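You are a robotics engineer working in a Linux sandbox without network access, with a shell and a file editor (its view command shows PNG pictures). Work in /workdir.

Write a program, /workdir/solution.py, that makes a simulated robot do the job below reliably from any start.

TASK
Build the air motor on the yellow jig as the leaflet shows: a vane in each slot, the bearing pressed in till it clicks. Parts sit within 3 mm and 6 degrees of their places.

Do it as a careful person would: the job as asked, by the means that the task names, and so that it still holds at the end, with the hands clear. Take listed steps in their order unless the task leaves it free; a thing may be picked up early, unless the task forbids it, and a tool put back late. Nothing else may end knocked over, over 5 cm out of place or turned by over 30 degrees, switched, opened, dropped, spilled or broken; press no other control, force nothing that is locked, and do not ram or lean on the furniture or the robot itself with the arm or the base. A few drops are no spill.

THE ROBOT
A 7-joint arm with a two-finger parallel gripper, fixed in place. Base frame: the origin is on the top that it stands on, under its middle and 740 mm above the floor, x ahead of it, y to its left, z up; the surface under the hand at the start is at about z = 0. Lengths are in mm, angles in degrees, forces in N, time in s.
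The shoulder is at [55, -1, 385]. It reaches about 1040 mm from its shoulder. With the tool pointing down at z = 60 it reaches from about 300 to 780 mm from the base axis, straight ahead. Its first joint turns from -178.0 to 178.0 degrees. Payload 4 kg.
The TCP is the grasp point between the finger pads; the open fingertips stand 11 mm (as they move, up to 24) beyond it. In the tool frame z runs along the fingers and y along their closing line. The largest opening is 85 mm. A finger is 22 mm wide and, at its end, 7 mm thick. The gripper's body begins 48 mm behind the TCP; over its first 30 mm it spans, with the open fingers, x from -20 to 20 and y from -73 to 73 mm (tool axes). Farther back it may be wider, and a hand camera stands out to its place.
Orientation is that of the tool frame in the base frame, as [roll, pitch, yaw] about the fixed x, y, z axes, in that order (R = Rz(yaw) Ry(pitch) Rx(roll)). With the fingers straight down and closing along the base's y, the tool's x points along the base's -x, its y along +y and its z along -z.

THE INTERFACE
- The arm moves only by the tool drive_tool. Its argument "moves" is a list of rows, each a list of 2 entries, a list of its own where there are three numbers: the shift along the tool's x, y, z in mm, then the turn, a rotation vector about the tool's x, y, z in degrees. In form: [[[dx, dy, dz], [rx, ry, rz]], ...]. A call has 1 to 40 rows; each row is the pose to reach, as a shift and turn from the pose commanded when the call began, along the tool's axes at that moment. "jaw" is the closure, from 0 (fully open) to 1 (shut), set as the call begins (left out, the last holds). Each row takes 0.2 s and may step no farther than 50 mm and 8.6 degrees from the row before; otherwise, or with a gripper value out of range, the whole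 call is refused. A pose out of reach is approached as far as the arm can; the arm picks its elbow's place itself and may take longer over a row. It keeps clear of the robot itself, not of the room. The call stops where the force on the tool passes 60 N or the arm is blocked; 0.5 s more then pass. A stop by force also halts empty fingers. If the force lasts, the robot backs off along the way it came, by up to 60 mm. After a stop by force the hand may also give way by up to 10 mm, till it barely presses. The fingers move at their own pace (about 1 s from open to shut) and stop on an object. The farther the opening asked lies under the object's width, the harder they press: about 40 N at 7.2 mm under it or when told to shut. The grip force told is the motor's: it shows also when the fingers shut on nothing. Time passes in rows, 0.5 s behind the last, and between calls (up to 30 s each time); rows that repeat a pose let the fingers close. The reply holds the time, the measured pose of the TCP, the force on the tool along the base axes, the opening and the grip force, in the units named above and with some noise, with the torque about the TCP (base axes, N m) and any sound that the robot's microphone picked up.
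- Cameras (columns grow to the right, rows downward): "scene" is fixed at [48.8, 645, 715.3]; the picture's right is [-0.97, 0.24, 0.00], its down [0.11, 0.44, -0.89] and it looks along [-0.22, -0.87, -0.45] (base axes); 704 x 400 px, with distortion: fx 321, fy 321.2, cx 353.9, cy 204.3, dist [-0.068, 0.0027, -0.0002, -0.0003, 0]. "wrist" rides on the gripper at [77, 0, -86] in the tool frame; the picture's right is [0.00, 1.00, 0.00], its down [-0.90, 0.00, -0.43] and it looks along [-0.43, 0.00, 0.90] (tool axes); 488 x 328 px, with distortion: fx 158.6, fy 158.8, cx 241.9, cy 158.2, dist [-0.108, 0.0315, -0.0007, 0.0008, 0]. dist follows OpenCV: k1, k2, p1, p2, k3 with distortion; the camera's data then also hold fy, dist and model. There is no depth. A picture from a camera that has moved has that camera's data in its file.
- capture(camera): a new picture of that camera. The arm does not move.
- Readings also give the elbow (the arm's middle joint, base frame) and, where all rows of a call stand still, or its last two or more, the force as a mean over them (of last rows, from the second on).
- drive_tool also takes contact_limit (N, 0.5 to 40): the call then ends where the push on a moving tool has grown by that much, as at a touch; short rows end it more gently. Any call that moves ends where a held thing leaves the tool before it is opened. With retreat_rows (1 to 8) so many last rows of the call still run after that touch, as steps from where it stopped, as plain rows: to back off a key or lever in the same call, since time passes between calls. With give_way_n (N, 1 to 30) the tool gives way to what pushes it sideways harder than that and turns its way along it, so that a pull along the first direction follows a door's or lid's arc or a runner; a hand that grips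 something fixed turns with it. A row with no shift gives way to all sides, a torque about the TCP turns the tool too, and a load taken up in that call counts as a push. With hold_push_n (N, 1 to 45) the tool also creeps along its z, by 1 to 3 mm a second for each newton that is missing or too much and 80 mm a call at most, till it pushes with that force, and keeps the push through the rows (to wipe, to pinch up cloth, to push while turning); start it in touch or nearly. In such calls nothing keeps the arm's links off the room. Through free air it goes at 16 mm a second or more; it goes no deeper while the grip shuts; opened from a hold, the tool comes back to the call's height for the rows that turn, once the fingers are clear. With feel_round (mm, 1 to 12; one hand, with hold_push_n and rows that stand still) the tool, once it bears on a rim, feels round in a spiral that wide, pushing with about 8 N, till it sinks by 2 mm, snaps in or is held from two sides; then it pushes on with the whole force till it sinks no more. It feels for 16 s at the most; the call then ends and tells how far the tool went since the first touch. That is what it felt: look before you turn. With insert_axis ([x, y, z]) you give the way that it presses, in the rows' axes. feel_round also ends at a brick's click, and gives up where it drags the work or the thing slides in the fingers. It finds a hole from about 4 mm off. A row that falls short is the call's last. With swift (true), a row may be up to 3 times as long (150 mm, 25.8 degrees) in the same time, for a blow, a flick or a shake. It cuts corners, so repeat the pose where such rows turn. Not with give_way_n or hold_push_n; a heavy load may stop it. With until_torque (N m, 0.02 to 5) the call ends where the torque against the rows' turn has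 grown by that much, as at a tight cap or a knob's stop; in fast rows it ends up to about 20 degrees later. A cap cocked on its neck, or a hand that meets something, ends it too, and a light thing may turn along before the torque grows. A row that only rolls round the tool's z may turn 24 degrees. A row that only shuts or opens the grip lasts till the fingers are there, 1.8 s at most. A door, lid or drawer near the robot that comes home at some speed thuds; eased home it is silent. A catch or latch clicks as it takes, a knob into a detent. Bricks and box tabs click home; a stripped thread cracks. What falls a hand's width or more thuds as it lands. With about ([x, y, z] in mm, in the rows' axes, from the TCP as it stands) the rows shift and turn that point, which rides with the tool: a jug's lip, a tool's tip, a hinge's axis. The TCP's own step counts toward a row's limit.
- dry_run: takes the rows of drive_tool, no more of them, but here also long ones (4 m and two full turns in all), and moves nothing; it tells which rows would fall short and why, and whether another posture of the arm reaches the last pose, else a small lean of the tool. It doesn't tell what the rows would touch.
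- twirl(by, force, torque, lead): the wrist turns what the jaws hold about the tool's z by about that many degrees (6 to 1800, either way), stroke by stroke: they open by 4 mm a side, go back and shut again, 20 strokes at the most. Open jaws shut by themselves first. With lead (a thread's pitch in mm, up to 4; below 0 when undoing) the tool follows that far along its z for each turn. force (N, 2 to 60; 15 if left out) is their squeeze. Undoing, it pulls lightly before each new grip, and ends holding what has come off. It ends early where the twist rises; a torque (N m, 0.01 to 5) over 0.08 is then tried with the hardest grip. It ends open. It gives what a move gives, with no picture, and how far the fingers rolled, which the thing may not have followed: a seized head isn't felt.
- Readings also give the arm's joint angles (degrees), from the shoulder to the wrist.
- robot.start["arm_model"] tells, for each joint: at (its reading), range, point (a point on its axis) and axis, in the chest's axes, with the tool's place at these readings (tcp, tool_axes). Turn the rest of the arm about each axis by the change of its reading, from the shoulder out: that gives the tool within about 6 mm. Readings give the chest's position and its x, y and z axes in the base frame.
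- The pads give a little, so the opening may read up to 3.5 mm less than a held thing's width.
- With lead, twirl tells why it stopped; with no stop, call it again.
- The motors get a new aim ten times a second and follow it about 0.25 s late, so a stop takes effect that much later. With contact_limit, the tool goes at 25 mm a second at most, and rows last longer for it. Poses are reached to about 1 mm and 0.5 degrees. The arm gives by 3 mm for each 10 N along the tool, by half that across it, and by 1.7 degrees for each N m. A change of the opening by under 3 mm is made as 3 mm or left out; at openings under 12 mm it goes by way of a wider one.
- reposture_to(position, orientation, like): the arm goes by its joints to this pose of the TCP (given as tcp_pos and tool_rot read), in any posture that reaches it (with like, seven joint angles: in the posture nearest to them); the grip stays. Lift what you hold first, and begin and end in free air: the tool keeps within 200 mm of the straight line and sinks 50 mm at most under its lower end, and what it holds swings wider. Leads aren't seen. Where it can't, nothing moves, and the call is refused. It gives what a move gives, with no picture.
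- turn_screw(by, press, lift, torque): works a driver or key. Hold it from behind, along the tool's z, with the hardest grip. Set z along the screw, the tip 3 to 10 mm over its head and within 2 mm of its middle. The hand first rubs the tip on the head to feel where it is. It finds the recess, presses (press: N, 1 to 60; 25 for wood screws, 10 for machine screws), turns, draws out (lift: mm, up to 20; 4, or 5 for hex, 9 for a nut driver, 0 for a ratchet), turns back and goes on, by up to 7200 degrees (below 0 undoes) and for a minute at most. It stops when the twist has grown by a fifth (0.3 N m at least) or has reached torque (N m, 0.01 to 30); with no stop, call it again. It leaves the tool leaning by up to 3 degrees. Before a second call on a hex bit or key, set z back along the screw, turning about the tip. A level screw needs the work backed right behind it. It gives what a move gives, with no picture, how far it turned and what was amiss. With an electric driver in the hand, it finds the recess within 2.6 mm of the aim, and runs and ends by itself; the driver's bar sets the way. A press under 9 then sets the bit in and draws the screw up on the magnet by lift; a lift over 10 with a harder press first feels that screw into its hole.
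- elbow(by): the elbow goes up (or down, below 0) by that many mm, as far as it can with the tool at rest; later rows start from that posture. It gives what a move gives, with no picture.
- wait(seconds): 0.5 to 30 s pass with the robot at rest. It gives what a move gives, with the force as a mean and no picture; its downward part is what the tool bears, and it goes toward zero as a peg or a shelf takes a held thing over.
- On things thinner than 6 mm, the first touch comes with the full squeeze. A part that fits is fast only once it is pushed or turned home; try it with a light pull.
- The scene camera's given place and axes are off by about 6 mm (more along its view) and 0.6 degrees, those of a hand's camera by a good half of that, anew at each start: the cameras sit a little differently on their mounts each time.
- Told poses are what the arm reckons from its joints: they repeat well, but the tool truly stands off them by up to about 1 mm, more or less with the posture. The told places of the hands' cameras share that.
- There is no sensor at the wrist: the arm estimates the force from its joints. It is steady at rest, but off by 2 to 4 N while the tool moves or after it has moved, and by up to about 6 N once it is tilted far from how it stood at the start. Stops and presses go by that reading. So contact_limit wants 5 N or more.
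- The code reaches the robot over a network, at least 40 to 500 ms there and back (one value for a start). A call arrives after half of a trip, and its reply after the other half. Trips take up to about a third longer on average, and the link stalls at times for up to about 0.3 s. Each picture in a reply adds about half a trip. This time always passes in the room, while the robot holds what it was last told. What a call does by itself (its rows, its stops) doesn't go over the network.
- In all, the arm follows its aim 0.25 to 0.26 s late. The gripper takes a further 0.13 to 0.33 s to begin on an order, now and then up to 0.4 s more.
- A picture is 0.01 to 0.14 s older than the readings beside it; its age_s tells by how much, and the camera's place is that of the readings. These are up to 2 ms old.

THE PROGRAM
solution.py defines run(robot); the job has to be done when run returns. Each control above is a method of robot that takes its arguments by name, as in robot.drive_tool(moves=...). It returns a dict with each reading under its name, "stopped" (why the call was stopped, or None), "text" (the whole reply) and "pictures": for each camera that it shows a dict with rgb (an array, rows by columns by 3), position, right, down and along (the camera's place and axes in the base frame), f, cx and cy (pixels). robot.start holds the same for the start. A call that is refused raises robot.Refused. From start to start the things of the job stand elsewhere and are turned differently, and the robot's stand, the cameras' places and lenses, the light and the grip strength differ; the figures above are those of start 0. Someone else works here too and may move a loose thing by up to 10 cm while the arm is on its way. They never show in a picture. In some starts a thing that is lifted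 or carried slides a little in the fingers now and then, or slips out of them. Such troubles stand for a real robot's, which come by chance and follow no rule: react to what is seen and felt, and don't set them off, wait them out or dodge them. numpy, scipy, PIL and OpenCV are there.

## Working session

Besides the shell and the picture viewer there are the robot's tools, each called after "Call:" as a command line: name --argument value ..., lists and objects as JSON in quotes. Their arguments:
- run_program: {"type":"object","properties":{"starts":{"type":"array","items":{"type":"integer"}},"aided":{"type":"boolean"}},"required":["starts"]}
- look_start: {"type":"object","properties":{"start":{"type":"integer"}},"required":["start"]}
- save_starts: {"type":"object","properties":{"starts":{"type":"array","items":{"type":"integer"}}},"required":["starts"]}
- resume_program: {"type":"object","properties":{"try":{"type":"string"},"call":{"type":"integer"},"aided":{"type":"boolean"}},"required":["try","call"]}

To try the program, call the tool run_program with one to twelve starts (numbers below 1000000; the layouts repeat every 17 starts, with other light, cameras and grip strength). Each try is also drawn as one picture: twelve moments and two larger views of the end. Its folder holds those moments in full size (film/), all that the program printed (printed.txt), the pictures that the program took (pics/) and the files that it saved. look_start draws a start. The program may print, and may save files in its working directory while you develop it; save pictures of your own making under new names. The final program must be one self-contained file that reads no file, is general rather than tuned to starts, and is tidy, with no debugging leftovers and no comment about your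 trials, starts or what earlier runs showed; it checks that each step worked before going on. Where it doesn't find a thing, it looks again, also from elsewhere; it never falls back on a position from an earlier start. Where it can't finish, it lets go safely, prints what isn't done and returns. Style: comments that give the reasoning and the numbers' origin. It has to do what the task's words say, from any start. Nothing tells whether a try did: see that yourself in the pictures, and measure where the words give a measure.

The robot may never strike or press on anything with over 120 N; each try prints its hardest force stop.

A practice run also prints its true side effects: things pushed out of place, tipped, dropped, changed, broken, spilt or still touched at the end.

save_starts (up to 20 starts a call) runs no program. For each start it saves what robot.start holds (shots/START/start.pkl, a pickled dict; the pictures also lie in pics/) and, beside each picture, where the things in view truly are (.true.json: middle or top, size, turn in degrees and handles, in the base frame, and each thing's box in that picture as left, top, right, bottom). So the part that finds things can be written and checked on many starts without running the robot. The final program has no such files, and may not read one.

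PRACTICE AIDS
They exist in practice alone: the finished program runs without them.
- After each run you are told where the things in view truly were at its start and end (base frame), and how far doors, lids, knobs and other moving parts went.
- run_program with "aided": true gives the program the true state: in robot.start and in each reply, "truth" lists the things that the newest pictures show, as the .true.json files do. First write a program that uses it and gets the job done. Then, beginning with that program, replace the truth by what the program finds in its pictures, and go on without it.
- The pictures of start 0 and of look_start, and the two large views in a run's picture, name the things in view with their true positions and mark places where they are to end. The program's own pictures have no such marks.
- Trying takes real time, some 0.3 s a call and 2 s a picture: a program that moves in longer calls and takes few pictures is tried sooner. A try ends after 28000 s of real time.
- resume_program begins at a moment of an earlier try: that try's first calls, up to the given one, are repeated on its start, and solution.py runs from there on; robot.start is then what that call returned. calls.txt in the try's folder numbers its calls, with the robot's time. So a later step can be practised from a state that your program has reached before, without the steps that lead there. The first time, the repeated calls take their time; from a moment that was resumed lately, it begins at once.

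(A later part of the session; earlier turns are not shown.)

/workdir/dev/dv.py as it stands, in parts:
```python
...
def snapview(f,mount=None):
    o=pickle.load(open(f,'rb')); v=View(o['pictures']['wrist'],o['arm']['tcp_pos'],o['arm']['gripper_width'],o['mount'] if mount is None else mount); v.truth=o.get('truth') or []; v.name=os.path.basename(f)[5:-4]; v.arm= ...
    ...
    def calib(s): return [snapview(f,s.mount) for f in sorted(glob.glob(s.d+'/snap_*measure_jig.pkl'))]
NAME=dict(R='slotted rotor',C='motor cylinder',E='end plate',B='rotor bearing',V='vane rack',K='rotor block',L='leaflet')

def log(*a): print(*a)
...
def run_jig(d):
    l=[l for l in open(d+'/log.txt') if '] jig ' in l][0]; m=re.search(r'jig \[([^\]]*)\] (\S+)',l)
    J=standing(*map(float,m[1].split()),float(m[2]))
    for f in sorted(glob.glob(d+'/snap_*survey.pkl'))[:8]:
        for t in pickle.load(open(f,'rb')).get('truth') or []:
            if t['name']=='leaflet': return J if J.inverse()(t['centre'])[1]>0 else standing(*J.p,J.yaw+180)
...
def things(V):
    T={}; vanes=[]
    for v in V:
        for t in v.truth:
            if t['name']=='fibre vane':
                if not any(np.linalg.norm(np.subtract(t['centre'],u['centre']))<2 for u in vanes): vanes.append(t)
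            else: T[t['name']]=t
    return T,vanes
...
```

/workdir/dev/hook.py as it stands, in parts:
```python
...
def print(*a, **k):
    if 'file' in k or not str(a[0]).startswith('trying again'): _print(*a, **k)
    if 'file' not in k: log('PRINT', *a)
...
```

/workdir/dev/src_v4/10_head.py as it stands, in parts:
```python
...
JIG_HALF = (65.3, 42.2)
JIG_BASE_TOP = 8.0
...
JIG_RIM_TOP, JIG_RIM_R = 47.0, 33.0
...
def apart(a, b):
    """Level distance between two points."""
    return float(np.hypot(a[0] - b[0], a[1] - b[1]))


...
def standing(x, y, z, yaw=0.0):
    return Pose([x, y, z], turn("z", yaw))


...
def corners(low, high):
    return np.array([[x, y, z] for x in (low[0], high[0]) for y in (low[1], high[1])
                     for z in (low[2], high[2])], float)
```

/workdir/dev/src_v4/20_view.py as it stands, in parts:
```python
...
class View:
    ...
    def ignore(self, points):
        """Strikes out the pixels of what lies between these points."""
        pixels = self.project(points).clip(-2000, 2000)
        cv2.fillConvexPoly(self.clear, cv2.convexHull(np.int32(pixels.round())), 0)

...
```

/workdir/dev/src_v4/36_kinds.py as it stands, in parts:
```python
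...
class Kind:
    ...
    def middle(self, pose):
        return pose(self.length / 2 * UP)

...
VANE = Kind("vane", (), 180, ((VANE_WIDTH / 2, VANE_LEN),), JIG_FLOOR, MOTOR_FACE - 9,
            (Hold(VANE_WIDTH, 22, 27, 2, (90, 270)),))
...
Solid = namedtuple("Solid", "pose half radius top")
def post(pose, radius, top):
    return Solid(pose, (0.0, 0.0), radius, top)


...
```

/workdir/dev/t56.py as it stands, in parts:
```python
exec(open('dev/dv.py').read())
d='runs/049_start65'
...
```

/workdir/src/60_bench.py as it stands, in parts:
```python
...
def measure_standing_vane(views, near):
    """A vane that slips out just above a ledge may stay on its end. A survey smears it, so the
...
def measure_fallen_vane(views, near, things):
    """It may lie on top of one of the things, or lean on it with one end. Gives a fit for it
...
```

View /workdir/dev/m.png

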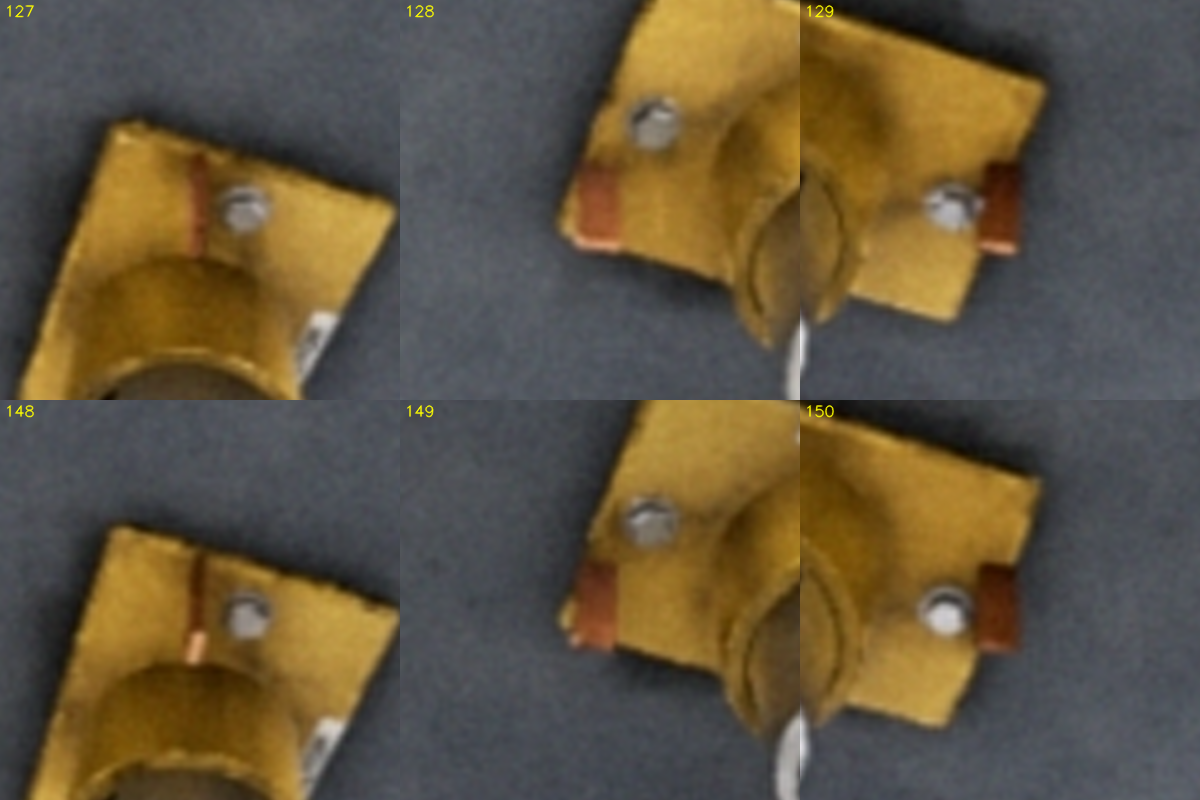

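```bash
cd /workdir; cat src/20_view.py; grep -n "VANE" src/35_parts.py src/36_kinds.py | head -30
```

```text
# ---------------------------------------------------------------- pictures

def channels_of(colours):
    r, g, b = np.moveaxis(colours, -1, 0)
    return {"r": r, "b": b, "grey": (r + g + b) / 3,
            "yellow": np.minimum(r, g) - b, "red": r - g, "warm": r - b, "cool": 1.5 * b - r}


class View:
    """A picture of the hand camera with the tool's pose at that moment."""

    def __init__(self, picture, tcp, opening, mount):
        axes = np.array([picture["right"], picture["down"], picture["along"]], float)
        # The camera's axes are told with more decimals than the tool's angles.
        self.tool = Pose(tcp, Rotation.from_matrix(axes.T @ CAMERA_AXES).as_matrix())
        self.opening = opening
        self.focal = np.array([picture["f"], picture["fy"]], float)
        self.centre = np.array([picture["cx"], picture["cy"]], float)
        self.dist = np.array(picture["dist"], float)
        self.rgb = picture["rgb"].astype(np.float32)
        self.set_mount(mount)
        # Most of what lies straight under the camera is bench. Scaling each colour to make
        # that a grey of 100 takes out the exposure and the colour cast.
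        eye = self.camera().p
        grid = np.linspace(-0.8, 0.8, 40) * eye[2]
        pixels = self.project([[eye[0] + x, eye[1] + y, 0.0] for x in grid for y in grid])
        columns, rows = np.int32(pixels[self.shows(pixels)]).T
        colours = self.rgb[rows, columns]
        usual = np.abs(np.log((colours + 1) / (np.median(colours, 0) + 1))).max(1).argsort()
        bench = np.median(colours[usual[:len(usual) // 2]], 0)
        self.colours = np.float32(self.rgb * (100.0 / np.maximum(bench, 20.0)))
        self.channels = channels_of(self.colours)

    def set_mount(self, mount):
        """Takes the mount's error (shift and turn in the tool frame) into account
        and works out which pixels the gripper hides."""
        self.mount = np.array(mount, float)
        self.clear = np.ones(self.rgb.shape[:2], np.uint8)
        self.clear[:3] = self.clear[-3:] = self.clear[:, :3] = self.clear[:, -3:] = 0
        for low, high in hand_boxes(self.opening):
            self.ignore(self.tool(corners(low, high)))

    def ignore(self, points):
        """Strikes out the pixels of what lies between these points."""
        pixels = self.project(points).clip(-2000, 2000)
        cv2.fillConvexPoly(self.clear, cv2.convexHull(np.int32(pixels.round())), 0)

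    def camera(self, mount=None):
        mount = self.mount if mount is None else mount
        return self.tool @ Pose(CAMERA_AT + mount[:3], rotation(mount[3:]) @ CAMERA_AXES.T)

    def project(self, points, mount=None):
        camera = self.camera(mount)
        q = (np.asarray(points, float) - camera.p) @ camera.R
        # Points behind the camera are sent far outside the picture.
        depth = np.maximum(q[..., 2], 0.2 * np.hypot(q[..., 0], q[..., 1]) + 1e-6)
        x, y = q[..., 0] / depth, q[..., 1] / depth
        k1, k2, p1, p2, k3 = self.dist
        r2 = x * x + y * y
        radial = 1 + r2 * (k1 + r2 * (k2 + r2 * k3))
        return np.stack([x * radial + 2 * p1 * x * y + p2 * (r2 + 2 * x * x),
                         y * radial + 2 * p2 * x * y + p1 * (r2 + 2 * y * y)],
                        -1) * self.focal + self.centre

    def on_level(self, pixels, z):
        """The points at height z that these pixels show."""
        matrix = np.array([[self.focal[0], 0, self.centre[0]],
                           [0, self.focal[1], self.centre[1]], [0, 0, 1]])
        flat = cv2.undistortPointsIter(np.asarray(pixels, float).reshape(-1, 1, 2), matrix,
                                       self.dist, None, None, (3, 40, 1e-8)).reshape(-1, 2)
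        camera = self.camera()
        rays = np.c_[flat, np.ones(len(flat))] @ camera.R.T
        return camera.p + rays * ((z - camera.p[2]) / np.minimum(rays[:, 2], -1e-3))[:, None]

    def sample(self, channel, pixels, order=1):
        return ndimage.map_coordinates(self.channels[channel], [pixels[..., 1], pixels[..., 0]],
                                       order=order, mode="nearest")

    def shows(self, pixels):
        return ndimage.map_coordinates(self.clear, [pixels[..., 1], pixels[..., 0]], order=0) > 0

    def values(self, channel, points):
        """The channel at these points of the room; NaN where the picture doesn't show them."""
        pixels = self.project(points)
        return np.where(self.shows(pixels), self.sample(channel, pixels), np.nan)


# An edge of a model: its points, the unit vectors across and along it, the channel it shows
# in, whether that channel rises (1) or falls (-1) across it or does either (0), and a rule
# `seen(points, across, eye)` for which points a camera at `eye` sees (all in the model's frame).
Edge = namedtuple("Edge", "points across along channel sign seen")
FEWEST_POINTS = 30      # a model that shows fewer edge points than this scores less


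def always(points, across, eye):
    return np.ones(len(points), bool)


def overhead(points, across, eye):
    """The camera is at least 27 degrees over the face; seen flatter, its edges run together."""
    return eye[2] - points[:, 2] > 0.45 * np.linalg.norm(eye - points, axis=1)


def facing(points, across, eye):
    """The edge's outside is turned to the camera."""
    return ((eye - points) * across).sum(1) > 0


def turned_away(points, across, eye):
    return ~facing(points, across, eye)


def grazing(points, across, eye):
    """The line of sight touches a round side here, to within 3 degrees."""
    sight = (eye - points)[:, :2]
    return np.abs((sight * across[:, :2]).sum(1)) < 0.053 * np.linalg.norm(sight, axis=1)


def outline(points, across, eye):
    """Of the two faces of a box that meet at the edge, the camera sees just one."""
    return np.where(across == 0, 1.0, across * (eye - points)).prod(1) < 0


def ring(radius, z, channel, sign, seen=always, centre=(0.0, 0.0)):
    count = int(np.clip(3 * radius, 14, 60))
    across = towards(np.arange(count) * 360.0 / count)
    return Edge(radius * across + [centre[0], centre[1], z], across, np.cross(UP, across),
                channel, sign, seen)


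def line(start, end, across, count, channel, sign, seen=always):
    start, end = np.array(start, float), np.array(end, float)
    along = (end - start) / np.linalg.norm(end - start)
    return Edge(np.linspace(start, end, count), np.tile(np.array(across, float), (count, 1)),
                np.tile(along, (count, 1)), channel, sign, seen)


def joined(edges):
    """Edges of the same kind as one."""
    return Edge(*(np.vstack([edge[k] for edge in edges]) for k in range(3)), *edges[0][3:])


def flank(radius, low, high, channel, sign):
    """The two straight sides of an upright cylinder's outline."""
    return joined([line(radius * out + low * UP, radius * out + high * UP, out,
                        int((high - low) / 3) + 2, channel, sign, grazing)
                   for out in towards(np.arange(0.0, 360.0, 6.0))])


def frame(half_x, half_y, z, channel, spacing, centre=(0.0, 0.0)):
    """The sides of a level rectangle that stands out in the channel."""
    half, sides = np.array([half_x, half_y, 0.0]), []
    for out in towards(np.arange(0.0, 360.0, 90.0)):
        middle, run = [centre[0], centre[1], z] + out * half, 0.75 * np.cross(UP, out) * half
        sides.append(line(middle - run, middle + run, out,
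                          int(2 * np.linalg.norm(run) / spacing) + 1, channel, -1))
    return joined(sides)


def box(half_x, half_y, height, channel, spacing):
    """The outline of an upright box that stands out in the channel."""
    half, edges = np.array([half_x, half_y, height / 2]), []
    for along in np.eye(3):
        for s, t in ((1, 1), (1, -1), (-1, 1), (-1, -1)):
            out = s * np.roll(along, 1) + t * np.roll(along, 2)
            middle, run = (UP + out) * half, 0.75 * along * half
            edges.append(line(middle - run, middle + run, out,
                              int(2 * np.linalg.norm(run) / spacing) + 1, channel, -1, outline))
    return joined(edges)


def edge_in_view(view, edge, pose):
    """An edge's pixels, their unit normals in the picture, and which of them can be seen."""
    pixels = view.project(pose(edge.points))
    along = view.project(pose(edge.points + 0.1 * edge.along)) - pixels
    across = view.project(pose(edge.points + 0.1 * edge.across)) - pixels
    normals = along[:, ::-1] * [1, -1] / (np.linalg.norm(along, axis=1, keepdims=True) + 1e-12)
    normals *= np.where((normals * across).sum(1) < 0, -1, 1)[:, None]
    eye = pose.inverse()(view.camera().p)
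    seen = (edge.seen(edge.points, edge.across, eye)
            & view.shows(pixels + 1.5 * normals) & view.shows(pixels - 1.5 * normals))
    return pixels, normals, seen


def edge_strength(view, model, pose, shifts, span=1.0):
    """How well the model's edges show when it is moved by each of the shifts: the mean
    step over 2 * span pixels. The root keeps a few very strong steps from deciding."""
    total, count = np.zeros(len(shifts)), 0
    for edge in model:
        _, normals, seen = edge_in_view(view, edge, pose)
        pixels = view.project(pose(edge.points[seen])[None] + shifts[:, None])
        step = (view.sample(edge.channel, pixels + span * normals[seen])
                - view.sample(edge.channel, pixels - span * normals[seen]))
        step = step * edge.sign if edge.sign else np.abs(step)
        total += (np.sign(step) * np.sqrt(np.abs(step)) * view.shows(pixels)).sum(1)
        count += seen.sum()
    return total / max(count, FEWEST_POINTS)


def scan(views, model, poses, reach, step, span=1.0, axes=np.eye(3)[:2]):
    """The best of these poses, each shifted by up to `reach` along two axes, and its strength."""
    offsets = np.arange(-reach, reach + step / 2, step)
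    shifts = np.array([[u, v] for u in offsets for v in offsets]) @ axes
    best, best_strength = None, -np.inf
    for pose in poses:
        strength = np.mean([edge_strength(view, model, pose, shifts, span) for view in views], 0)
        if strength.max() > best_strength:
            best, best_strength = pose.shifted(shifts[strength.argmax()]), strength.max()
    return best, float(best_strength)


def find_edges(view, model, pose, width):
    """Looks for the steepest step within `width` pixels across each visible edge point.
    Gives the model points that found one, its place and normal, and how many were tried."""
    offsets = np.arange(-width - 0.5, width + 0.51, 0.25)
    found, tried = [], 0
    for edge in model:
        pixels, normals, seen = edge_in_view(view, edge, pose)
        points, pixels, normals = edge.points[seen], pixels[seen], normals[seen]
        tried += len(points)
        profile = view.sample(edge.channel, pixels[:, None] + offsets[:, None] * normals[:, None])
        slope = profile[:, 4:] - profile[:, :-4]       # over one pixel
        slope = slope * edge.sign if edge.sign else np.abs(slope)
        peak = slope.argmax(1)
        top = slope.max(1, keepdims=True)
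        # The middle of the peak's upper half is steadier than its very top.
        near = np.abs(np.arange(slope.shape[1]) - peak[:, None]) <= 4
        weight = np.maximum(slope - 0.6 * top, 0) * near + 1e-9
        offset = (weight * offsets[2:-2]).sum(1) / weight.sum(1)
        good = (peak > 0) & (peak < slope.shape[1] - 1) & (top[:, 0] > 4.0)    # above the grain
        found.append(np.c_[points, pixels + offset[:, None] * normals, normals][good])
    found = np.vstack(found)
    return found[:, :3], found[:, 3:5], found[:, 5:], tried


def solve(misses, start, prior, spread):
    """Robust Gauss-Newton: makes misses(x), in pixels, small while x stays within about
    `spread` of `prior`. Edges are found to about 0.3 pixel; larger misses count less."""
    x, spread = np.array(start, float), np.array(spread, float)
    for _ in range(6):
        miss = misses(x)
        slopes = np.stack([(misses(x + 0.01 * unit) - miss) / 0.01 for unit in np.eye(len(x))], 1)
        weight = 1 / (0.4 ** 2 + miss ** 2)
        x -= np.linalg.solve((slopes.T * weight) @ slopes + np.diag(spread ** -2.0),
                             (slopes.T * weight) @ miss + (x - prior) / spread ** 2)
    return x


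def fit(views, model, pose_of, spread, widths=(2.5, 1.5, 1.2)):
    """Fits pose_of(x), from x = 0, to the views' edges. Gives the pose and the share of
    the visible edge points that have a step within 0.7 pixel of them."""
    x = prior = np.zeros(len(spread))
    for width in widths:
        found = [find_edges(view, model, pose_of(x), width) for view in views]

        def misses(y):
            pose = pose_of(y)
            return np.concatenate([((view.project(pose(points)) - pixels) * normals).sum(1)
                                   for view, (points, pixels, normals, _) in zip(views, found)])
        x = solve(misses, x, prior, spread)
    tried = max(sum(f[3] for f in found), FEWEST_POINTS * len(views))
    return pose_of(x), float((np.abs(misses(x)) < 0.7).sum() / tried)


def fit_standing(views, model, pose, rise=0.01, spin=10.0, widths=(2.5, 1.5, 1.2)):
    """Fits the place and yaw of a thing that keeps its lean; `rise` and `spin` are how far
    its height and its yaw may be off."""
    return fit(views, model, lambda x: Pose(pose.p + x[:3], turn("z", x[3]) @ pose.R),
               (5.0, 5.0, rise, spin), widths)


def fit_free(views, model, pose, pivot, shift=(5.0, 5.0, 5.0), swing=(10.0, 10.0, 10.0)):
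    """Fits shifts along the thing's own axes, and turns about them at the height `pivot`."""
    lever = Pose(pivot * UP)
    return fit(views, model, lambda x: pose @ lever @ Pose(x[:3], rotation(x[3:])) @ lever.inverse(),
               np.r_[shift, swing])
src/35_parts.py:87:VANE_EDGES = [box(VANE_WIDTH / 2, VANE_THICK / 2, VANE_LEN, "red", 1.5)]
src/35_parts.py:88:RACKED_VANE_EDGES = [edge._replace(seen=above_rack) for edge in VANE_EDGES]
src/36_kinds.py:34:        if self is VANE:
src/36_kinds.py:35:            return pose(corners((-VANE_WIDTH / 2, -VANE_THICK / 2, 0), (VANE_WIDTH / 2, VANE_THICK / 2, VANE_LEN)))
src/36_kinds.py:56:VANE = Kind("vane", (), 180, ((VANE_WIDTH / 2, VANE_LEN),), JIG_FLOOR, MOTOR_FACE - 9,
src/36_kinds.py:57:            (Hold(VANE_WIDTH, 22, 27, 2, (90, 270)),))
src/36_kinds.py:63:VANE_NIP = 7.0
src/36_kinds.py:64:LOW_RELEASE = JIG_FLOOR + VANE_NIP + 0.8
src/36_kinds.py:65:END_FOR_END = Pose(VANE_LEN * UP, turn("x", 180.0))
src/36_kinds.py:89:    height = VANE_LEN - VANE_NIP + tip_reach(VANE_THICK)
src/36_kinds.py:92:            yield Grip(VANE_THICK, 14.0, hand([6.5 * side, 0.0, height], heading), 20.0)
src/36_kinds.py:114:        yield Grip(VANE_LEN, VANE_LEN + 10.0, flat @ hand([offset, 0.0, tip_reach(VANE_LEN) - depth], heading),
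src/36_kinds.py:129:    width, depth = (VANE_WIDTH, VANE_THICK / 2 - 0.4) if sky % 180 else (VANE_THICK, VANE_WIDTH / 2 - 1.5)
src/36_kinds.py:130:    for grip in side_grips(SideHold(width, width + 11.0, depth, VANE_LEN - 3.5), sky):
src/36_kinds.py:134:        yield from end_grips(VANE_LEN / 2, sky, depth, offset)
src/36_kinds.py:140:    half_height = np.abs(pose.R[2, :2]) @ (VANE_WIDTH / 2, VANE_THICK / 2)
src/36_kinds.py:141:    for along in (6.0, VANE_LEN / 2, VANE_LEN - 6.0):
src/36_kinds.py:147:                yield Grip(0.0, 0.0, pose.inverse() @ tool, rank + top[2] + abs(along - VANE_LEN / 2) / 10)
src/36_kinds.py:161:    if kind is VANE:
src/36_kinds.py:179:    if kind is not VANE and is_upright(pose):
```

```bash
cd /workdir; cat src/35_parts.py src/36_kinds.py
```

```text
# ---------------------------------------------------------------- the parts' looks

def slot_sides():
    """For both walls of each of the rotor's six slots: its way out and the way to that wall."""
    return [(out, s * np.cross(UP, out)) for out in towards(np.arange(0.0, 360.0, 60.0))
            for s in (-1, 1)]


def rotor_face_model(channel):
    """The slots in the rotor's face and the bright end of its shaft. Seen from about 30
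    degrees off its axis, machined faces are bright and slots and bores are dark."""
    def past_shaft(points, across, eye):
        seen = np.full(len(points), eye[2] > ROTOR_LEN)
        for z in np.linspace(ROTOR_FACE, ROTOR_LEN, 5):
            sight = points + (eye - points) * (z - ROTOR_FACE) / (eye[2] - ROTOR_FACE)
            seen &= np.hypot(sight[:, 0], sight[:, 1]) > SHAFT_R + 1.0
        return seen

    walls = []
    for out, side in slot_sides():
        start = side * SLOT_WIDTH / 2 + ROTOR_FACE * UP
        walls.append(line(start + 9.0 * out, start + 16.0 * out, side, 5, channel, 1, past_shaft))
    return [joined(walls), ring(SHAFT_R - 0.7, ROTOR_LEN, "grey", -1)]


def in_front(points, across, eye):
    """The part's round side is within 60 degrees of facing the camera here."""
    sight, out = (eye - points)[:, :2], points[:, :2]
    return (sight * out).sum(1) > 0.5 * np.linalg.norm(out, axis=1) * np.linalg.norm(sight, axis=1)


def lying_rotor_model():
    """The slots along the rotor's side, the ends of its body and its bright shaft."""
    lips = []
    for out, side in slot_sides():
        start = side * SLOT_WIDTH / 2 + out * (ROTOR_R - 0.3)
        lips.append(line(start + (PINION_LEN + 3) * UP, start + (ROTOR_FACE - 3) * UP, side,
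                         8, "grey", 1, in_front))
    return [joined(lips), flank(SHAFT_R, ROTOR_FACE + 4, ROTOR_LEN - 1, "grey", -1),
            ring(ROTOR_R, PINION_LEN, "grey", 0, in_front), ring(ROTOR_R, ROTOR_FACE, "grey", 0, in_front),
            ring(SHAFT_R - 0.3, ROTOR_LEN, "grey", 0, facing), flank(PINION_R, 1.0, 12.0, "grey", 0)]


def lying_cylinder_model():
    """Its outline and the six dark ports on its thin side, which is on top when it has rolled to rest."""
    ports = []
    for angle in (62.0, 90.0, 118.0):
        for z in (11.0, 27.0):
            out = towards(angle)
            middle, half = CYLINDER_R * out + z * UP, (3.0 * np.cross(UP, out), 3.7 * UP)
            for across, along in (half, half[::-1]):
                ports += [line(middle + s * across - 0.5 * along, middle + s * across + 0.5 * along,
                               s * across / np.linalg.norm(across), 3, "grey", 1, in_front) for s in (-1, 1)]
    return [joined(ports), flank(CYLINDER_R, 2.0, CYLINDER_LEN - 2.0, "grey", 0),
            ring(CYLINDER_R, 0.0, "grey", 0, in_front), ring(CYLINDER_R, CYLINDER_LEN, "grey", 0, in_front)]


def dowel_hole(z, channel):
    return ring(2.2, z, channel, 1, centre=(0.0, -PIN_AT))


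def level_or_hung(*yaws):
    """A ring that has dropped on the rotor's shaft hangs there at 30 to 45 degrees."""
    return [Pose(R=rotation(lean) @ turn("z", yaw))
            for lean in (ORIGIN, *38.0 * towards(np.arange(0.0, 360.0, 30.0))) for yaw in yaws]


def above_rack(points, across, eye):
    return outline(points, across, eye) & (points[:, 2] > RACK_TOP - RACK_FLOOR + 3.0)


ROTOR_EDGES = rotor_face_model("b")
FILLED_ROTOR_EDGES = rotor_face_model("cool")   # fainter, but a slot stays dark with its orange vane in
CYLINDER_EDGES = [ring(CYLINDER_R - 0.2, CYLINDER_LEN, "grey", -1, overhead),
                  ring(BORE_R, CYLINDER_LEN, "grey", 1, overhead, centre=(0.0, BORE_SHIFT)),
                  dowel_hole(CYLINDER_LEN, "grey")._replace(seen=overhead)]
PLATE_EDGES = [ring(PLATE_R, PLATE_FLANGE, "red", -1, turned_away),
               ring(PLATE_R, PLATE_FLANGE, "r", -1, facing),
               ring(BOSS_R, PLATE_LEN, "r", -1), ring(13.35, PLATE_LEN, "r", 1),
               ring(5.0, PLATE_FLANGE, "red", 1, turned_away), dowel_hole(PLATE_FLANGE, "red")]
OVERTURNED_PLATE_EDGES = [ring(PLATE_R, 0.0, "red", -1, turned_away), ring(PLATE_R, 0.0, "r", -1, facing),
                          ring(5.3, 0.0, "red", 1), dowel_hole(0.0, "red")]
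BEARING_EDGES = [ring(radius, BEARING_LEN, "r", sign)
                 for radius, sign in ((12.9, -1), (10.74, 1), (7.6, -1), (5.2, 1))]
VANE_EDGES = [box(VANE_WIDTH / 2, VANE_THICK / 2, VANE_LEN, "red", 1.5)]
RACKED_VANE_EDGES = [edge._replace(seen=above_rack) for edge in VANE_EDGES]
RACK_SLOTS = [standing((k - 2.5) * RACK_PITCH, 0.0, RACK_FLOOR, 90.0) for k in range(6)]
RACK_EDGES = [frame(*RACK_HALF, RACK_TOP, "warm", 3.0)]

# How a round part may be met: its edges, the poses round a point that a search begins with, and
# a credit on its share of fitting edges, for long lines and wide rings, which seldom fit by chance.
# Upright comes first. The cylinder and the bearing are the same either way up.
Look = namedtuple("Look", "edges poses credit", defaults=[0.0])
ROTOR_LOOKS = (Look(ROTOR_EDGES, [standing(*ORIGIN, yaw) for yaw in (0, 20, 40)]),
               Look(lying_rotor_model(), [lying(ORIGIN, SHAFT_MIDDLE, direction, roll)
                                          for direction in range(0, 360, 8) for roll in (0, 20, 40)], 0.05))
CYLINDER_LOOKS = (Look(CYLINDER_EDGES, level_or_hung(0, 120, 240), 0.1),
                  Look(lying_cylinder_model(), [lying(ORIGIN, CYLINDER_LEN / 2, direction, -90.0)
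                                                for direction in range(0, 180, 10)]))
PLATE_LOOKS = (Look(PLATE_EDGES, level_or_hung(0), 0.12),
               Look(OVERTURNED_PLATE_EDGES, [Pose(R=turn("x", 180.0))]))
BEARING_LOOKS = (Look(BEARING_EDGES, [Pose()]),)


# ---------------------------------------------------------------- the parts, and how to hold them

# A way to hold a part: its width there, the opening on the way to it, the height in the part
# of the fingertips' lowest corner, how much higher their edge may cross the part's axis when
# the hand leans, and the headings in the part's frame that it can be held from.
Hold = namedtuple("Hold", "width opening height slack headings")
# The same for a part on its side: how far under its axis that corner goes, and where along it.
SideHold = namedtuple("SideHold", "width opening depth height")
Grip = namedtuple("Grip", "width opening pose cost")    # pose: the tool's, in the part's frame
ALL_ROUND = range(0, 360, 15)


@dataclass(eq=False)
class Kind:
    name: str
    looks: tuple
    period: int         # the turn after which it fits again
    sections: tuple     # (radius, top) of the cylinders that it consists of
    home: float         # the height of its underside when it is built in
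    release: float      # ... and when the fingers let go of it
    holds: tuple        # the best one first

    @property
    def length(self):
        return self.sections[-1][1]

    def middle(self, pose):
        return pose(self.length / 2 * UP)

    def hull(self, pose):
        """Points that the part lies between; a round one's also cover its faces."""
        if self is VANE:
            return pose(corners((-VANE_WIDTH / 2, -VANE_THICK / 2, 0), (VANE_WIDTH / 2, VANE_THICK / 2, VANE_LEN)))
        disc = np.vstack([share * towards(np.arange(0.0, 360.0, 22.5)) for share in (1.0, 0.4)])
        lows = [0.0] + [top for _, top in self.sections]
        return pose(np.vstack([radius * disc + z * UP
                               for (radius, top), low in zip(self.sections, lows) for z in (low, top)]))


# The fingers have to end above the jig's rim (47) for the rotor and the cylinder, and above the
# plate's boss (95) for the bearing, which is therefore only started by hand.
ROTOR = Kind("rotor", ROTOR_LOOKS, 60, ((PINION_R, PINION_LEN), (ROTOR_R, ROTOR_FACE), (SHAFT_R, ROTOR_LEN)),
             JIG_FLOOR - PINION_LEN, JIG_FLOOR - PINION_LEN,
             (Hold(35.4, 56, 34, 8, ALL_ROUND), Hold(35.4, 46, 42, 4, ALL_ROUND)))
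CYLINDER = Kind("cylinder", CYLINDER_LOOKS, 360, ((CYLINDER_R, CYLINDER_LEN),), JIG_FLOOR, JIG_FLOOR,
                (Hold(54, 74, 14, 8, ALL_ROUND), Hold(54, 64, 22, 4, ALL_ROUND)))
PLATE = Kind("end plate", PLATE_LOOKS, 360, ((PLATE_R, PLATE_FLANGE), (BOSS_R, PLATE_LEN)),
             MOTOR_FACE, MOTOR_FACE, (Hold(32.8, 46, 8, 2, ALL_ROUND), Hold(54, 68, 1.5, 2, ALL_ROUND)))
BEARING = Kind("bearing", BEARING_LOOKS, 30, ((BEARING_R, BEARING_LEN),),
               MOTOR_FACE + PLATE_FLANGE, MOTOR_FACE + PLATE_LEN - 2.5,
               (Hold(26, 40, 3, 1.5, ALL_ROUND), Hold(26, 33, 3, 1.5, ALL_ROUND)))
# A vane ends flush with the rotor, so it always drops the last of its way. Held well down by its
# edges, it is let go 9 deep in its slot, with the fingers above the shaft (96).
VANE = Kind("vane", (), 180, ((VANE_WIDTH / 2, VANE_LEN),), JIG_FLOOR, MOTOR_FACE - 9,
            (Hold(VANE_WIDTH, 22, 27, 2, (90, 270)),))
SIDE_HOLDS = {ROTOR: SideHold(35.4, 52, 12.0, 50.0), CYLINDER: SideHold(54, 72, 12.0, 25.0)}
FLIP = 110.0    # the most that the hand can turn a part over in one hold
# After that drop it may bounce outward. So where the bore leaves it room to, it is only nipped by
# its faces and taken down till the fingertips are just above the rotor. The pads need about
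# 4.5 of it to hold on; the rest of the nip allows for the arm's error and a little sliding.
VANE_NIP = 7.0
LOW_RELEASE = JIG_FLOOR + VANE_NIP + 0.8
END_FOR_END = Pose(VANE_LEN * UP, turn("x", 180.0))


def by_corner(corner, side, heading, lean, width):
    """The tool's pose that has a corner of the fingertips at this point: that towards the
    heading for side = 1, the other for side = -1."""
    axes = hand((0, 0, 0), heading, lean).R
    return Pose(corner - axes @ [-side * FINGER_HALF, 0.0, tip_reach(width)], axes)


def upright_grips(holds):
    """The hand leans about its closing line, so that the pads stay flat on the part."""
    for rank, hold in enumerate(holds):
        for lean in (0, 10, -10, 20, -20, 30, -30, 40, -40, 50):
            side, slope = np.copysign(1, lean), np.radians(abs(lean))
            out = min(FINGER_HALF * np.cos(slope), hold.slack / max(np.tan(slope), 1e-3))
            for heading in hold.headings:
                corner = side * out * towards(heading) + hold.height * UP
                yield Grip(hold.width, hold.opening, by_corner(corner, side, heading, lean, hold.width),
                           3.0 * rank + (lean / 15.0) ** 2)


def nips():
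    """A vane by its faces, with the fingers so far to one side that they pass the rotor's shaft."""
    height = VANE_LEN - VANE_NIP + tip_reach(VANE_THICK)
    for side in (-1, 1):
        for heading in (0.0, 180.0):
            yield Grip(VANE_THICK, 14.0, hand([6.5 * side, 0.0, height], heading), 20.0)


def side_grips(hold, sky):
    """Grips on a lying part that has the heading `sky` of its own frame uppermost. With the hand
    leaning towards the part's top end, the turn that stands the part up leaves the hand leaning
    the other way, still above the work."""
    for lean in (30, 45, 60, 75, 90, 105, 120):
        # Beyond the upright, the fingertips' other corner is the lower one.
        side, height = (-1, hold.height) if lean <= 90 else (1, hold.height - 2 * FINGER_HALF)
        corner = -hold.depth * towards(sky) + height * UP
        for way, heading in ((1, sky), (-1, sky + 180.0)):
            yield Grip(hold.width, hold.opening,
                       by_corner(corner, way * side, heading, way * lean, hold.width),
                       ((lean - 90) / 25.0) ** 2)


def end_grips(middle, sky, depth, offset=0.0):
    """Grips on the end faces of a lying vane, cylinder or rotor body, which are all as long.
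    They work close beside a wall, but only for moving the part into the open."""
    flat = Pose(middle * UP, np.c_[towards(sky + 90.0), UP, towards(sky)])
    for heading in (0.0, 180.0):
        yield Grip(VANE_LEN, VANE_LEN + 10.0, flat @ hand([offset, 0.0, tip_reach(VANE_LEN) - depth], heading),
                   3.0 + abs(offset) / 3)


def lying_round_grips(kind, pose):
    """On the end faces the fingertips stay 8 above the axis, to clear the rotor's pinion."""
    sky = bearing_of(pose.R[2])
    yield from side_grips(SIDE_HOLDS[kind], sky)
    for lean in (0, 20, -20, 40, -40):
        yield from end_grips(max(kind.sections)[1] - CYLINDER_LEN / 2, sky + lean, -8.0)


def fallen_vane_grips(pose):
    """A vane lies flat or on edge, and either end may become its top."""
    sky = 90.0 * round(bearing_of(pose.R[2]) / 90.0)
    width, depth = (VANE_WIDTH, VANE_THICK / 2 - 0.4) if sky % 180 else (VANE_THICK, VANE_WIDTH / 2 - 1.5)
    for grip in side_grips(SideHold(width, width + 11.0, depth, VANE_LEN - 3.5), sky):
        yield grip
        yield grip._replace(pose=END_FOR_END @ standing(0, 0, 0, -2 * sky) @ grip.pose)
    for offset in (0.0, -5.0, 5.0, -9.0, 9.0):
        yield from end_grips(VANE_LEN / 2, sky, depth, offset)


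def presses_on(pose):
    """Ways to set the shut fingertips on a lying vane: flat and reaching past its axis by
    so much, or with a corner. Where it leans on something, its lower end is the best place."""
    half_height = np.abs(pose.R[2, :2]) @ (VANE_WIDTH / 2, VANE_THICK / 2)
    for along in (6.0, VANE_LEN / 2, VANE_LEN - 6.0):
        top = pose(along * UP) + half_height * UP
        for rank, (lean, past) in enumerate(((0, 11), (0, 4), (0, 0), (20, 0), (-20, 0), (40, 0), (-40, 0))):
            side = np.copysign(1, lean)
            for heading in ALL_ROUND:
                tool = by_corner(top + past * towards(heading), side, heading, lean, 0.0)
                yield Grip(0.0, 0.0, pose.inverse() @ tool, rank + top[2] + abs(along - VANE_LEN / 2) / 10)


def overturned_plate_grips():
    """By the rim: with the hand leaning as far as it can, so that it can then swing furthest;
    or, to bring the plate to where there is room for that, like an upright part."""
    on_boss = Pose(PLATE_LEN * UP, turn("x", 180.0))
    for heading in ALL_ROUND:
        yield Grip(54, 68, on_boss @ by_corner(2.0 * UP - 3.0 * towards(heading), 1, heading, FLIP / 2, 54), 0.0)
    for grip in upright_grips([Hold(54, 68, 3, 2, ALL_ROUND)]):
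        yield grip._replace(pose=on_boss @ grip.pose)


def grips_on(kind, pose):
    if kind is VANE:
        return list(fallen_vane_grips(pose)) if is_lying(pose) else [*upright_grips(kind.holds), *nips()]
    if is_lying(pose) and kind in SIDE_HOLDS:
        return list(lying_round_grips(kind, pose))
    return list(overturned_plate_grips() if is_overturned(pose) else upright_grips(kind.holds))


# ---------------------------------------------------------------- keeping clear

# Something to keep clear of: a rectangle, grown by a radius, and all that lies under its top.
Solid = namedtuple("Solid", "pose half radius top")


def post(pose, radius, top):
    return Solid(pose, (0.0, 0.0), radius, top)


def solids_of(kind, pose):
    if kind is not VANE and is_upright(pose):
        return [post(pose, radius, top) for radius, top in kind.sections]
    middle = standing(*kind.middle(pose)[:2], 0.0, bearing_of(pose.R[:, 2]) if is_lying(pose) else pose.yaw)
    *half, top = np.abs(middle.inverse()(kind.hull(pose))).max(0)
    return [Solid(middle, half, 0.0, top)]


def beside_and_above(points, solid):
    local = (points - solid.pose.p) @ solid.pose.R
    beyond = np.maximum(np.abs(local[:, :2]) - solid.half, 0.0)
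    return np.hypot(*beyond.T) - solid.radius, local[:, 2] - solid.top


def gap(points, solids):
    """The least room beside the points. Over a solid a millimetre counts as eight,
    because the fingers have to work just above the bench and the motor."""
    return min(np.maximum(beside, 8.0 * above).min()
               for beside, above in (beside_and_above(points, solid) for solid in solids))


def rise_over(points, solids):
    """How far the points must rise to pass 7 over the bench and 13 over or beside the solids,
    which allows for the corners that the arm cuts and for a part that has slid down a little.
    Farther from a solid the way falls off by 2 in 1."""
    return max([7.0 - points[:, 2].min()]
               + [(13.0 - above - 2.0 * np.maximum(beside - 13.0, 0.0)).max()
                  for beside, above in (beside_and_above(points, solid) for solid in solids)])


@lru_cache(maxsize=None)
def hand_points(*openings):
    """Points all through the hand at these openings, with its camera and the wrist."""
    camera, wrist = ((35, -45, -120), (102, 45, -64)), ((-50, -50, -340), (50, 50, -110))
    points = []
    for low, high in [camera, wrist] + [box for w in openings for box in hand_boxes(w)]:
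        spacing = 4.0 + max(10.0 - high[2], 0.0) / 8      # finest at the fingertips
        lines = [np.linspace(a, b, int((b - a) / spacing) + 2) for a, b in zip(low, high)]
        points.append(np.stack(np.meshgrid(*lines), -1).reshape(-1, 3))
    return np.vstack(points)
```

```bash
cd /workdir; nproc; cat > dev/t57.py <<'E'
exec(open('dev/dv.py').read())
from multiprocessing import Pool
cases=[]
for d in sorted(glob.glob('runs/03[3-9]_*')+glob.glob('runs/04*')):
    if not os.path.exists(d+'/log.txt'): continue
    for l in open(d+'/log.txt'):
        m=re.match(r'\[(\d+)\] measure vane \[([^\]]*)\] (\S+) share (\S+).*true-est \[([^\]]*)\].*(\[[^\]]*\])$',l.strip())
        if m:
            n=int(m[1]); F=[glob.glob(f'{d}/snap_{k:03d}*') for k in (n-2,n-1,n)]
            if all(F): cases.append((d,n,[f[0] for f in F],np.array(m[2].split(),float),float(m[4]),np.array(m[5].split(),float),eval(m[6])))
print(len(cases))
def one(c):
    d,n,F,p,share,err,fits=c
    if len(fits)>=3 and fits[-1]>0.7 and abs(p[2]-25)<.1: return None
    V=[snapview(f) for f in F]
    l=[l for l in open(d+'/log.txt') if '] jig ' in l][0]; m=re.search(r'jig \[([^\]]*)\] (\S+)',l)
    jig=standing(*map(float,m[1].split()),float(m[2]))
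    T,vanes=things(V)
    sol=[Solid(jig, JIG_HALF, 0.0, JIG_BASE_TOP), post(jig, JIG_RIM_R, JIG_RIM_TOP)]
    if 'vane rack' in T: sol.append(post(standing(*T['vane rack']['centre'][:2],0),70,19))
    for t in vanes:
        if abs(t['centre'][2]-25)<.6 and np.linalg.norm(np.subtract(t['centre'],p))>3:
            for v in V: v.ignore(np.array(t['centre'])+corners((-6,-6,-6),(6,6,21)))
    out=[]
    for k in (0,.5,.8):
        for v in V: v.channels['red']=v.colours[...,0]-v.colours[...,1]-k*(v.colours[...,1]-v.colours[...,2])
        near=np.r_[p[:2]+[3,-3],min(p[2],20)]
        f=measure_fallen_vane(V,near,sol)+[measure_standing_vane(V,near)]
        q,s=max(f,key=lambda f:f[1])
        e=min([np.linalg.norm(np.subtract(t['centre'],VANE.middle(q))) for t in vanes]+[99])
        out.append('%s e%2.0f'%(' '.join('%.2f'%s for _,s in f),e))
    return '%-14s %3d z%2.0f jig%4.0f err%3.0f | '%(d[5:],n,p[2],apart(p,jig.p),np.linalg.norm(err))+' | '.join(out)
with Pool(4) as P:
    for r in P.map(one,cases):
        if r: print(r)
E
time python3 dev/t57.py
```

```text
2
86
040_start24     65 z17 jig 343 err 32 | 0.49 0.52 0.72 e 1 | 0.46 0.49 0.69 e 1 | 0.30 0.21 0.64 e 1
040_start24     76 z18 jig 299 err 31 | 0.25 0.33 0.77 e 1 | 0.25 0.18 0.76 e 1 | 0.23 0.20 0.68 e 1
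040_start24     79 z 2 jig 172 err171 | 0.38 0.18 0.12 e99 | 0.37 0.17 0.16 e99 | 0.36 0.23 0.18 e99
040_start24     82 z10 jig 170 err166 | 0.29 0.38 0.26 e99 | 0.35 0.35 0.26 e99 | 0.31 0.35 0.26 e99
040_start24     85 z30 jig 181 err173 | 0.21 0.18 0.16 e99 | 0.12 0.14 0.18 e99 | 0.08 0.11 0.14 e99
040_start24     97 z25 jig 337 err 30 | 0.29 0.26 0.71 e 1 | 0.22 0.20 0.69 e 1 | 0.11 0.10 0.64 e 1
040_start24    100 z28 jig 233 err224 | 0.10 0.19 0.10 e99 | 0.05 0.09 0.04 e99 | 0.10 0.08 0.01 e99
040_start24    103 z30 jig 201 err193 | 0.27 0.30 0.17 e99 | 0.11 0.15 0.12 e99 | 0.07 0.09 0.02 e99
040_start24    106 z29 jig 201 err193 | 0.30 0.33 0.25 e99 | 0.13 0.16 0.20 e99 | 0.08 0.09 0.11 e99
041_start31     47 z20 jig 206 err 35 | 0.34 0.23 0.08 e35 | 0.25 0.30 0.05 e37 | 0.21 0.23 0.00 e53
041_start31     58 z 5 jig  98 err  1 | 0.43 0.92 0.26 e 1 | 0.42 0.95 0.27 e 1 | 0.38 0.92 0.28 e 1
041_start31     65 z 5 jig 151 err  1 | 0.35 0.81 0.15 e 1 | 0.27 0.83 0.16 e 1 | 0.32 0.88 0.12 e 1
041_start33     63 z25 jig 238 err 36 | 0.27 0.18 0.08 e40 | 0.24 0.18 0.08 e43 | 0.23 0.19 0.02 e40
041_start33     74 z 2 jig 198 err  1 | 0.98 0.37 0.15 e 1 | 0.81 0.33 0.20 e 1 | 0.34 0.24 0.08 e 1
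041_start33     81 z 2 jig 145 err  1 | 0.96 0.40 0.30 e 1 | 0.57 0.33 0.15 e 1 | 0.14 0.20 0.02 e 7
042_start33     65 z20 jig 245 err 63 | 0.32 0.23 0.08 e64 | 0.17 0.14 0.03 e43 | 0.14 0.19 0.02 e62
042_start33     76 z 2 jig 194 err  1 | 0.96 0.48 0.25 e 1 | 0.78 0.46 0.22 e 1 | 0.42 0.27 0.13 e 1
042_start33     94 z20 jig 214 err  1 | 0.61 0.36 0.29 e 1 | 0.17 0.18 -0.00 e16 | 0.33 0.26 0.09 e10
042_start42     49 z25 jig 231 err 37 | 0.26 0.26 0.06 e38 | 0.19 0.25 0.00 e40 | 0.08 0.07 -0.03 e35
042_start42     60 z 2 jig 170 err  1 | 0.96 0.52 0.04 e 1 | 0.74 0.51 0.08 e 1 | 0.39 0.27 -0.03 e 5
043_start43     38 z13 jig 200 err 57 | 0.23 0.23 0.15 e56 | 0.14 0.13 0.02 e56 | 0.01 0.00 -0.10 e42
043_start43     49 z 2 jig 114 err  1 | 0.95 0.40 0.15 e 1 | 0.80 0.38 0.10 e 1 | 0.36 0.24 0.07 e 1
043_start43     68 z20 jig 265 err 45 | 0.31 0.25 0.02 e45 | 0.15 0.14 -0.05 e52 | 0.00 0.00 -0.10 e51
043_start43     79 z10 jig  50 err  2 | 0.83 0.55 0.15 e 2 | 0.89 0.52 0.16 e 1 | 0.89 0.43 0.16 e 1
043_start51     45 z25 jig 216 err 37 | 0.24 0.09 0.01 e25 | 0.23 0.25 0.02 e25 | 0.03 0.08 0.07 e36
043_start51     56 z 2 jig 175 err  1 | 0.80 0.42 0.25 e 1 | 0.75 0.42 0.21 e 1 | 0.56 0.33 0.19 e 1
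043_start51     63 z 2 jig 171 err  1 | 0.86 0.39 0.39 e 1 | 0.70 0.35 0.29 e 2 | 0.39 0.36 0.14 e 3
045_start59     52 z20 jig 202 err 34 | 0.41 0.18 0.09 e36 | 0.33 0.17 0.07 e34 | 0.22 0.19 -0.06 e20
045_start59     63 z 8 jig  68 err  1 | 0.93 0.40 0.26 e 1 | 0.97 0.52 0.24 e 1 | 0.93 0.45 0.26 e 1
045_start59     70 z 2 jig  94 err  1 | 0.92 0.49 0.11 e 1 | 0.88 0.40 0.11 e 1 | 0.82 0.38 0.07 e 1
048_start74     44 z20 jig 129 err 51 | 0.33 0.27 0.41 e20 | 0.35 0.28 0.44 e21 | 0.23 0.23 0.36 e21
048_start74     55 z 2 jig 184 err  1 | 0.89 0.40 0.23 e 1 | 0.89 0.39 0.19 e 1 | 0.82 0.38 0.17 e 1
048_start76     49 z20 jig 197 err 38 | 0.38 0.22 0.22 e36 | 0.22 0.24 0.21 e33 | 0.20 0.19 0.27 e16
048_start76     60 z20 jig 160 err  1 | 0.73 0.47 0.11 e 1 | 0.70 0.51 0.20 e 1 | 0.57 0.39 0.22 e 1
048_start76     71 z19 jig 217 err  1 | 0.26 0.38 0.87 e 1 | 0.31 0.39 0.87 e 1 | 0.33 0.36 0.79 e 1
049_start65    118 z20 jig 298 err278 | 0.39 0.36 0.14 e99 | 0.29 0.35 0.13 e99 | 0.22 0.26 0.11 e99
049_start65    129 z27 jig  63 err  1 | 0.43 0.42 0.56 e 1 | 0.48 0.24 0.72 e 1 | 0.58 0.48 0.74 e 1
049_start65    132 z99 jig 401 err390 | 0.17 0.10 0.38 e99 | 0.20 0.12 0.30 e99 | 0.29 0.17 0.34 e99
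049_start65    135 z29 jig 180 err172 | 0.15 0.14 0.13 e99 | 0.14 0.14 0.15 e99 | 0.16 0.14 0.11 e99
049_start65    138 z19 jig 426 err368 | 0.35 0.24 0.49 e99 | 0.36 0.27 0.48 e99 | 0.36 0.27 0.52 e99
049_start65    150 z10 jig  65 err 19 | 0.43 0.44 0.37 e20 | 0.51 0.36 0.64 e 0 | 0.58 0.52 0.67 e 1
049_start65    153 z30 jig 235 err227 | 0.17 0.17 0.16 e99 | 0.18 0.15 0.24 e99 | 0.19 0.25 0.14 e99
049_start65    156 z30 jig 172 err166 | 0.20 0.21 0.28 e99 | 0.14 0.16 0.26 e99 | 0.18 0.14 0.25 e99
real	4m35.473s
user	5m58.148s
sys	0m38.570s
```

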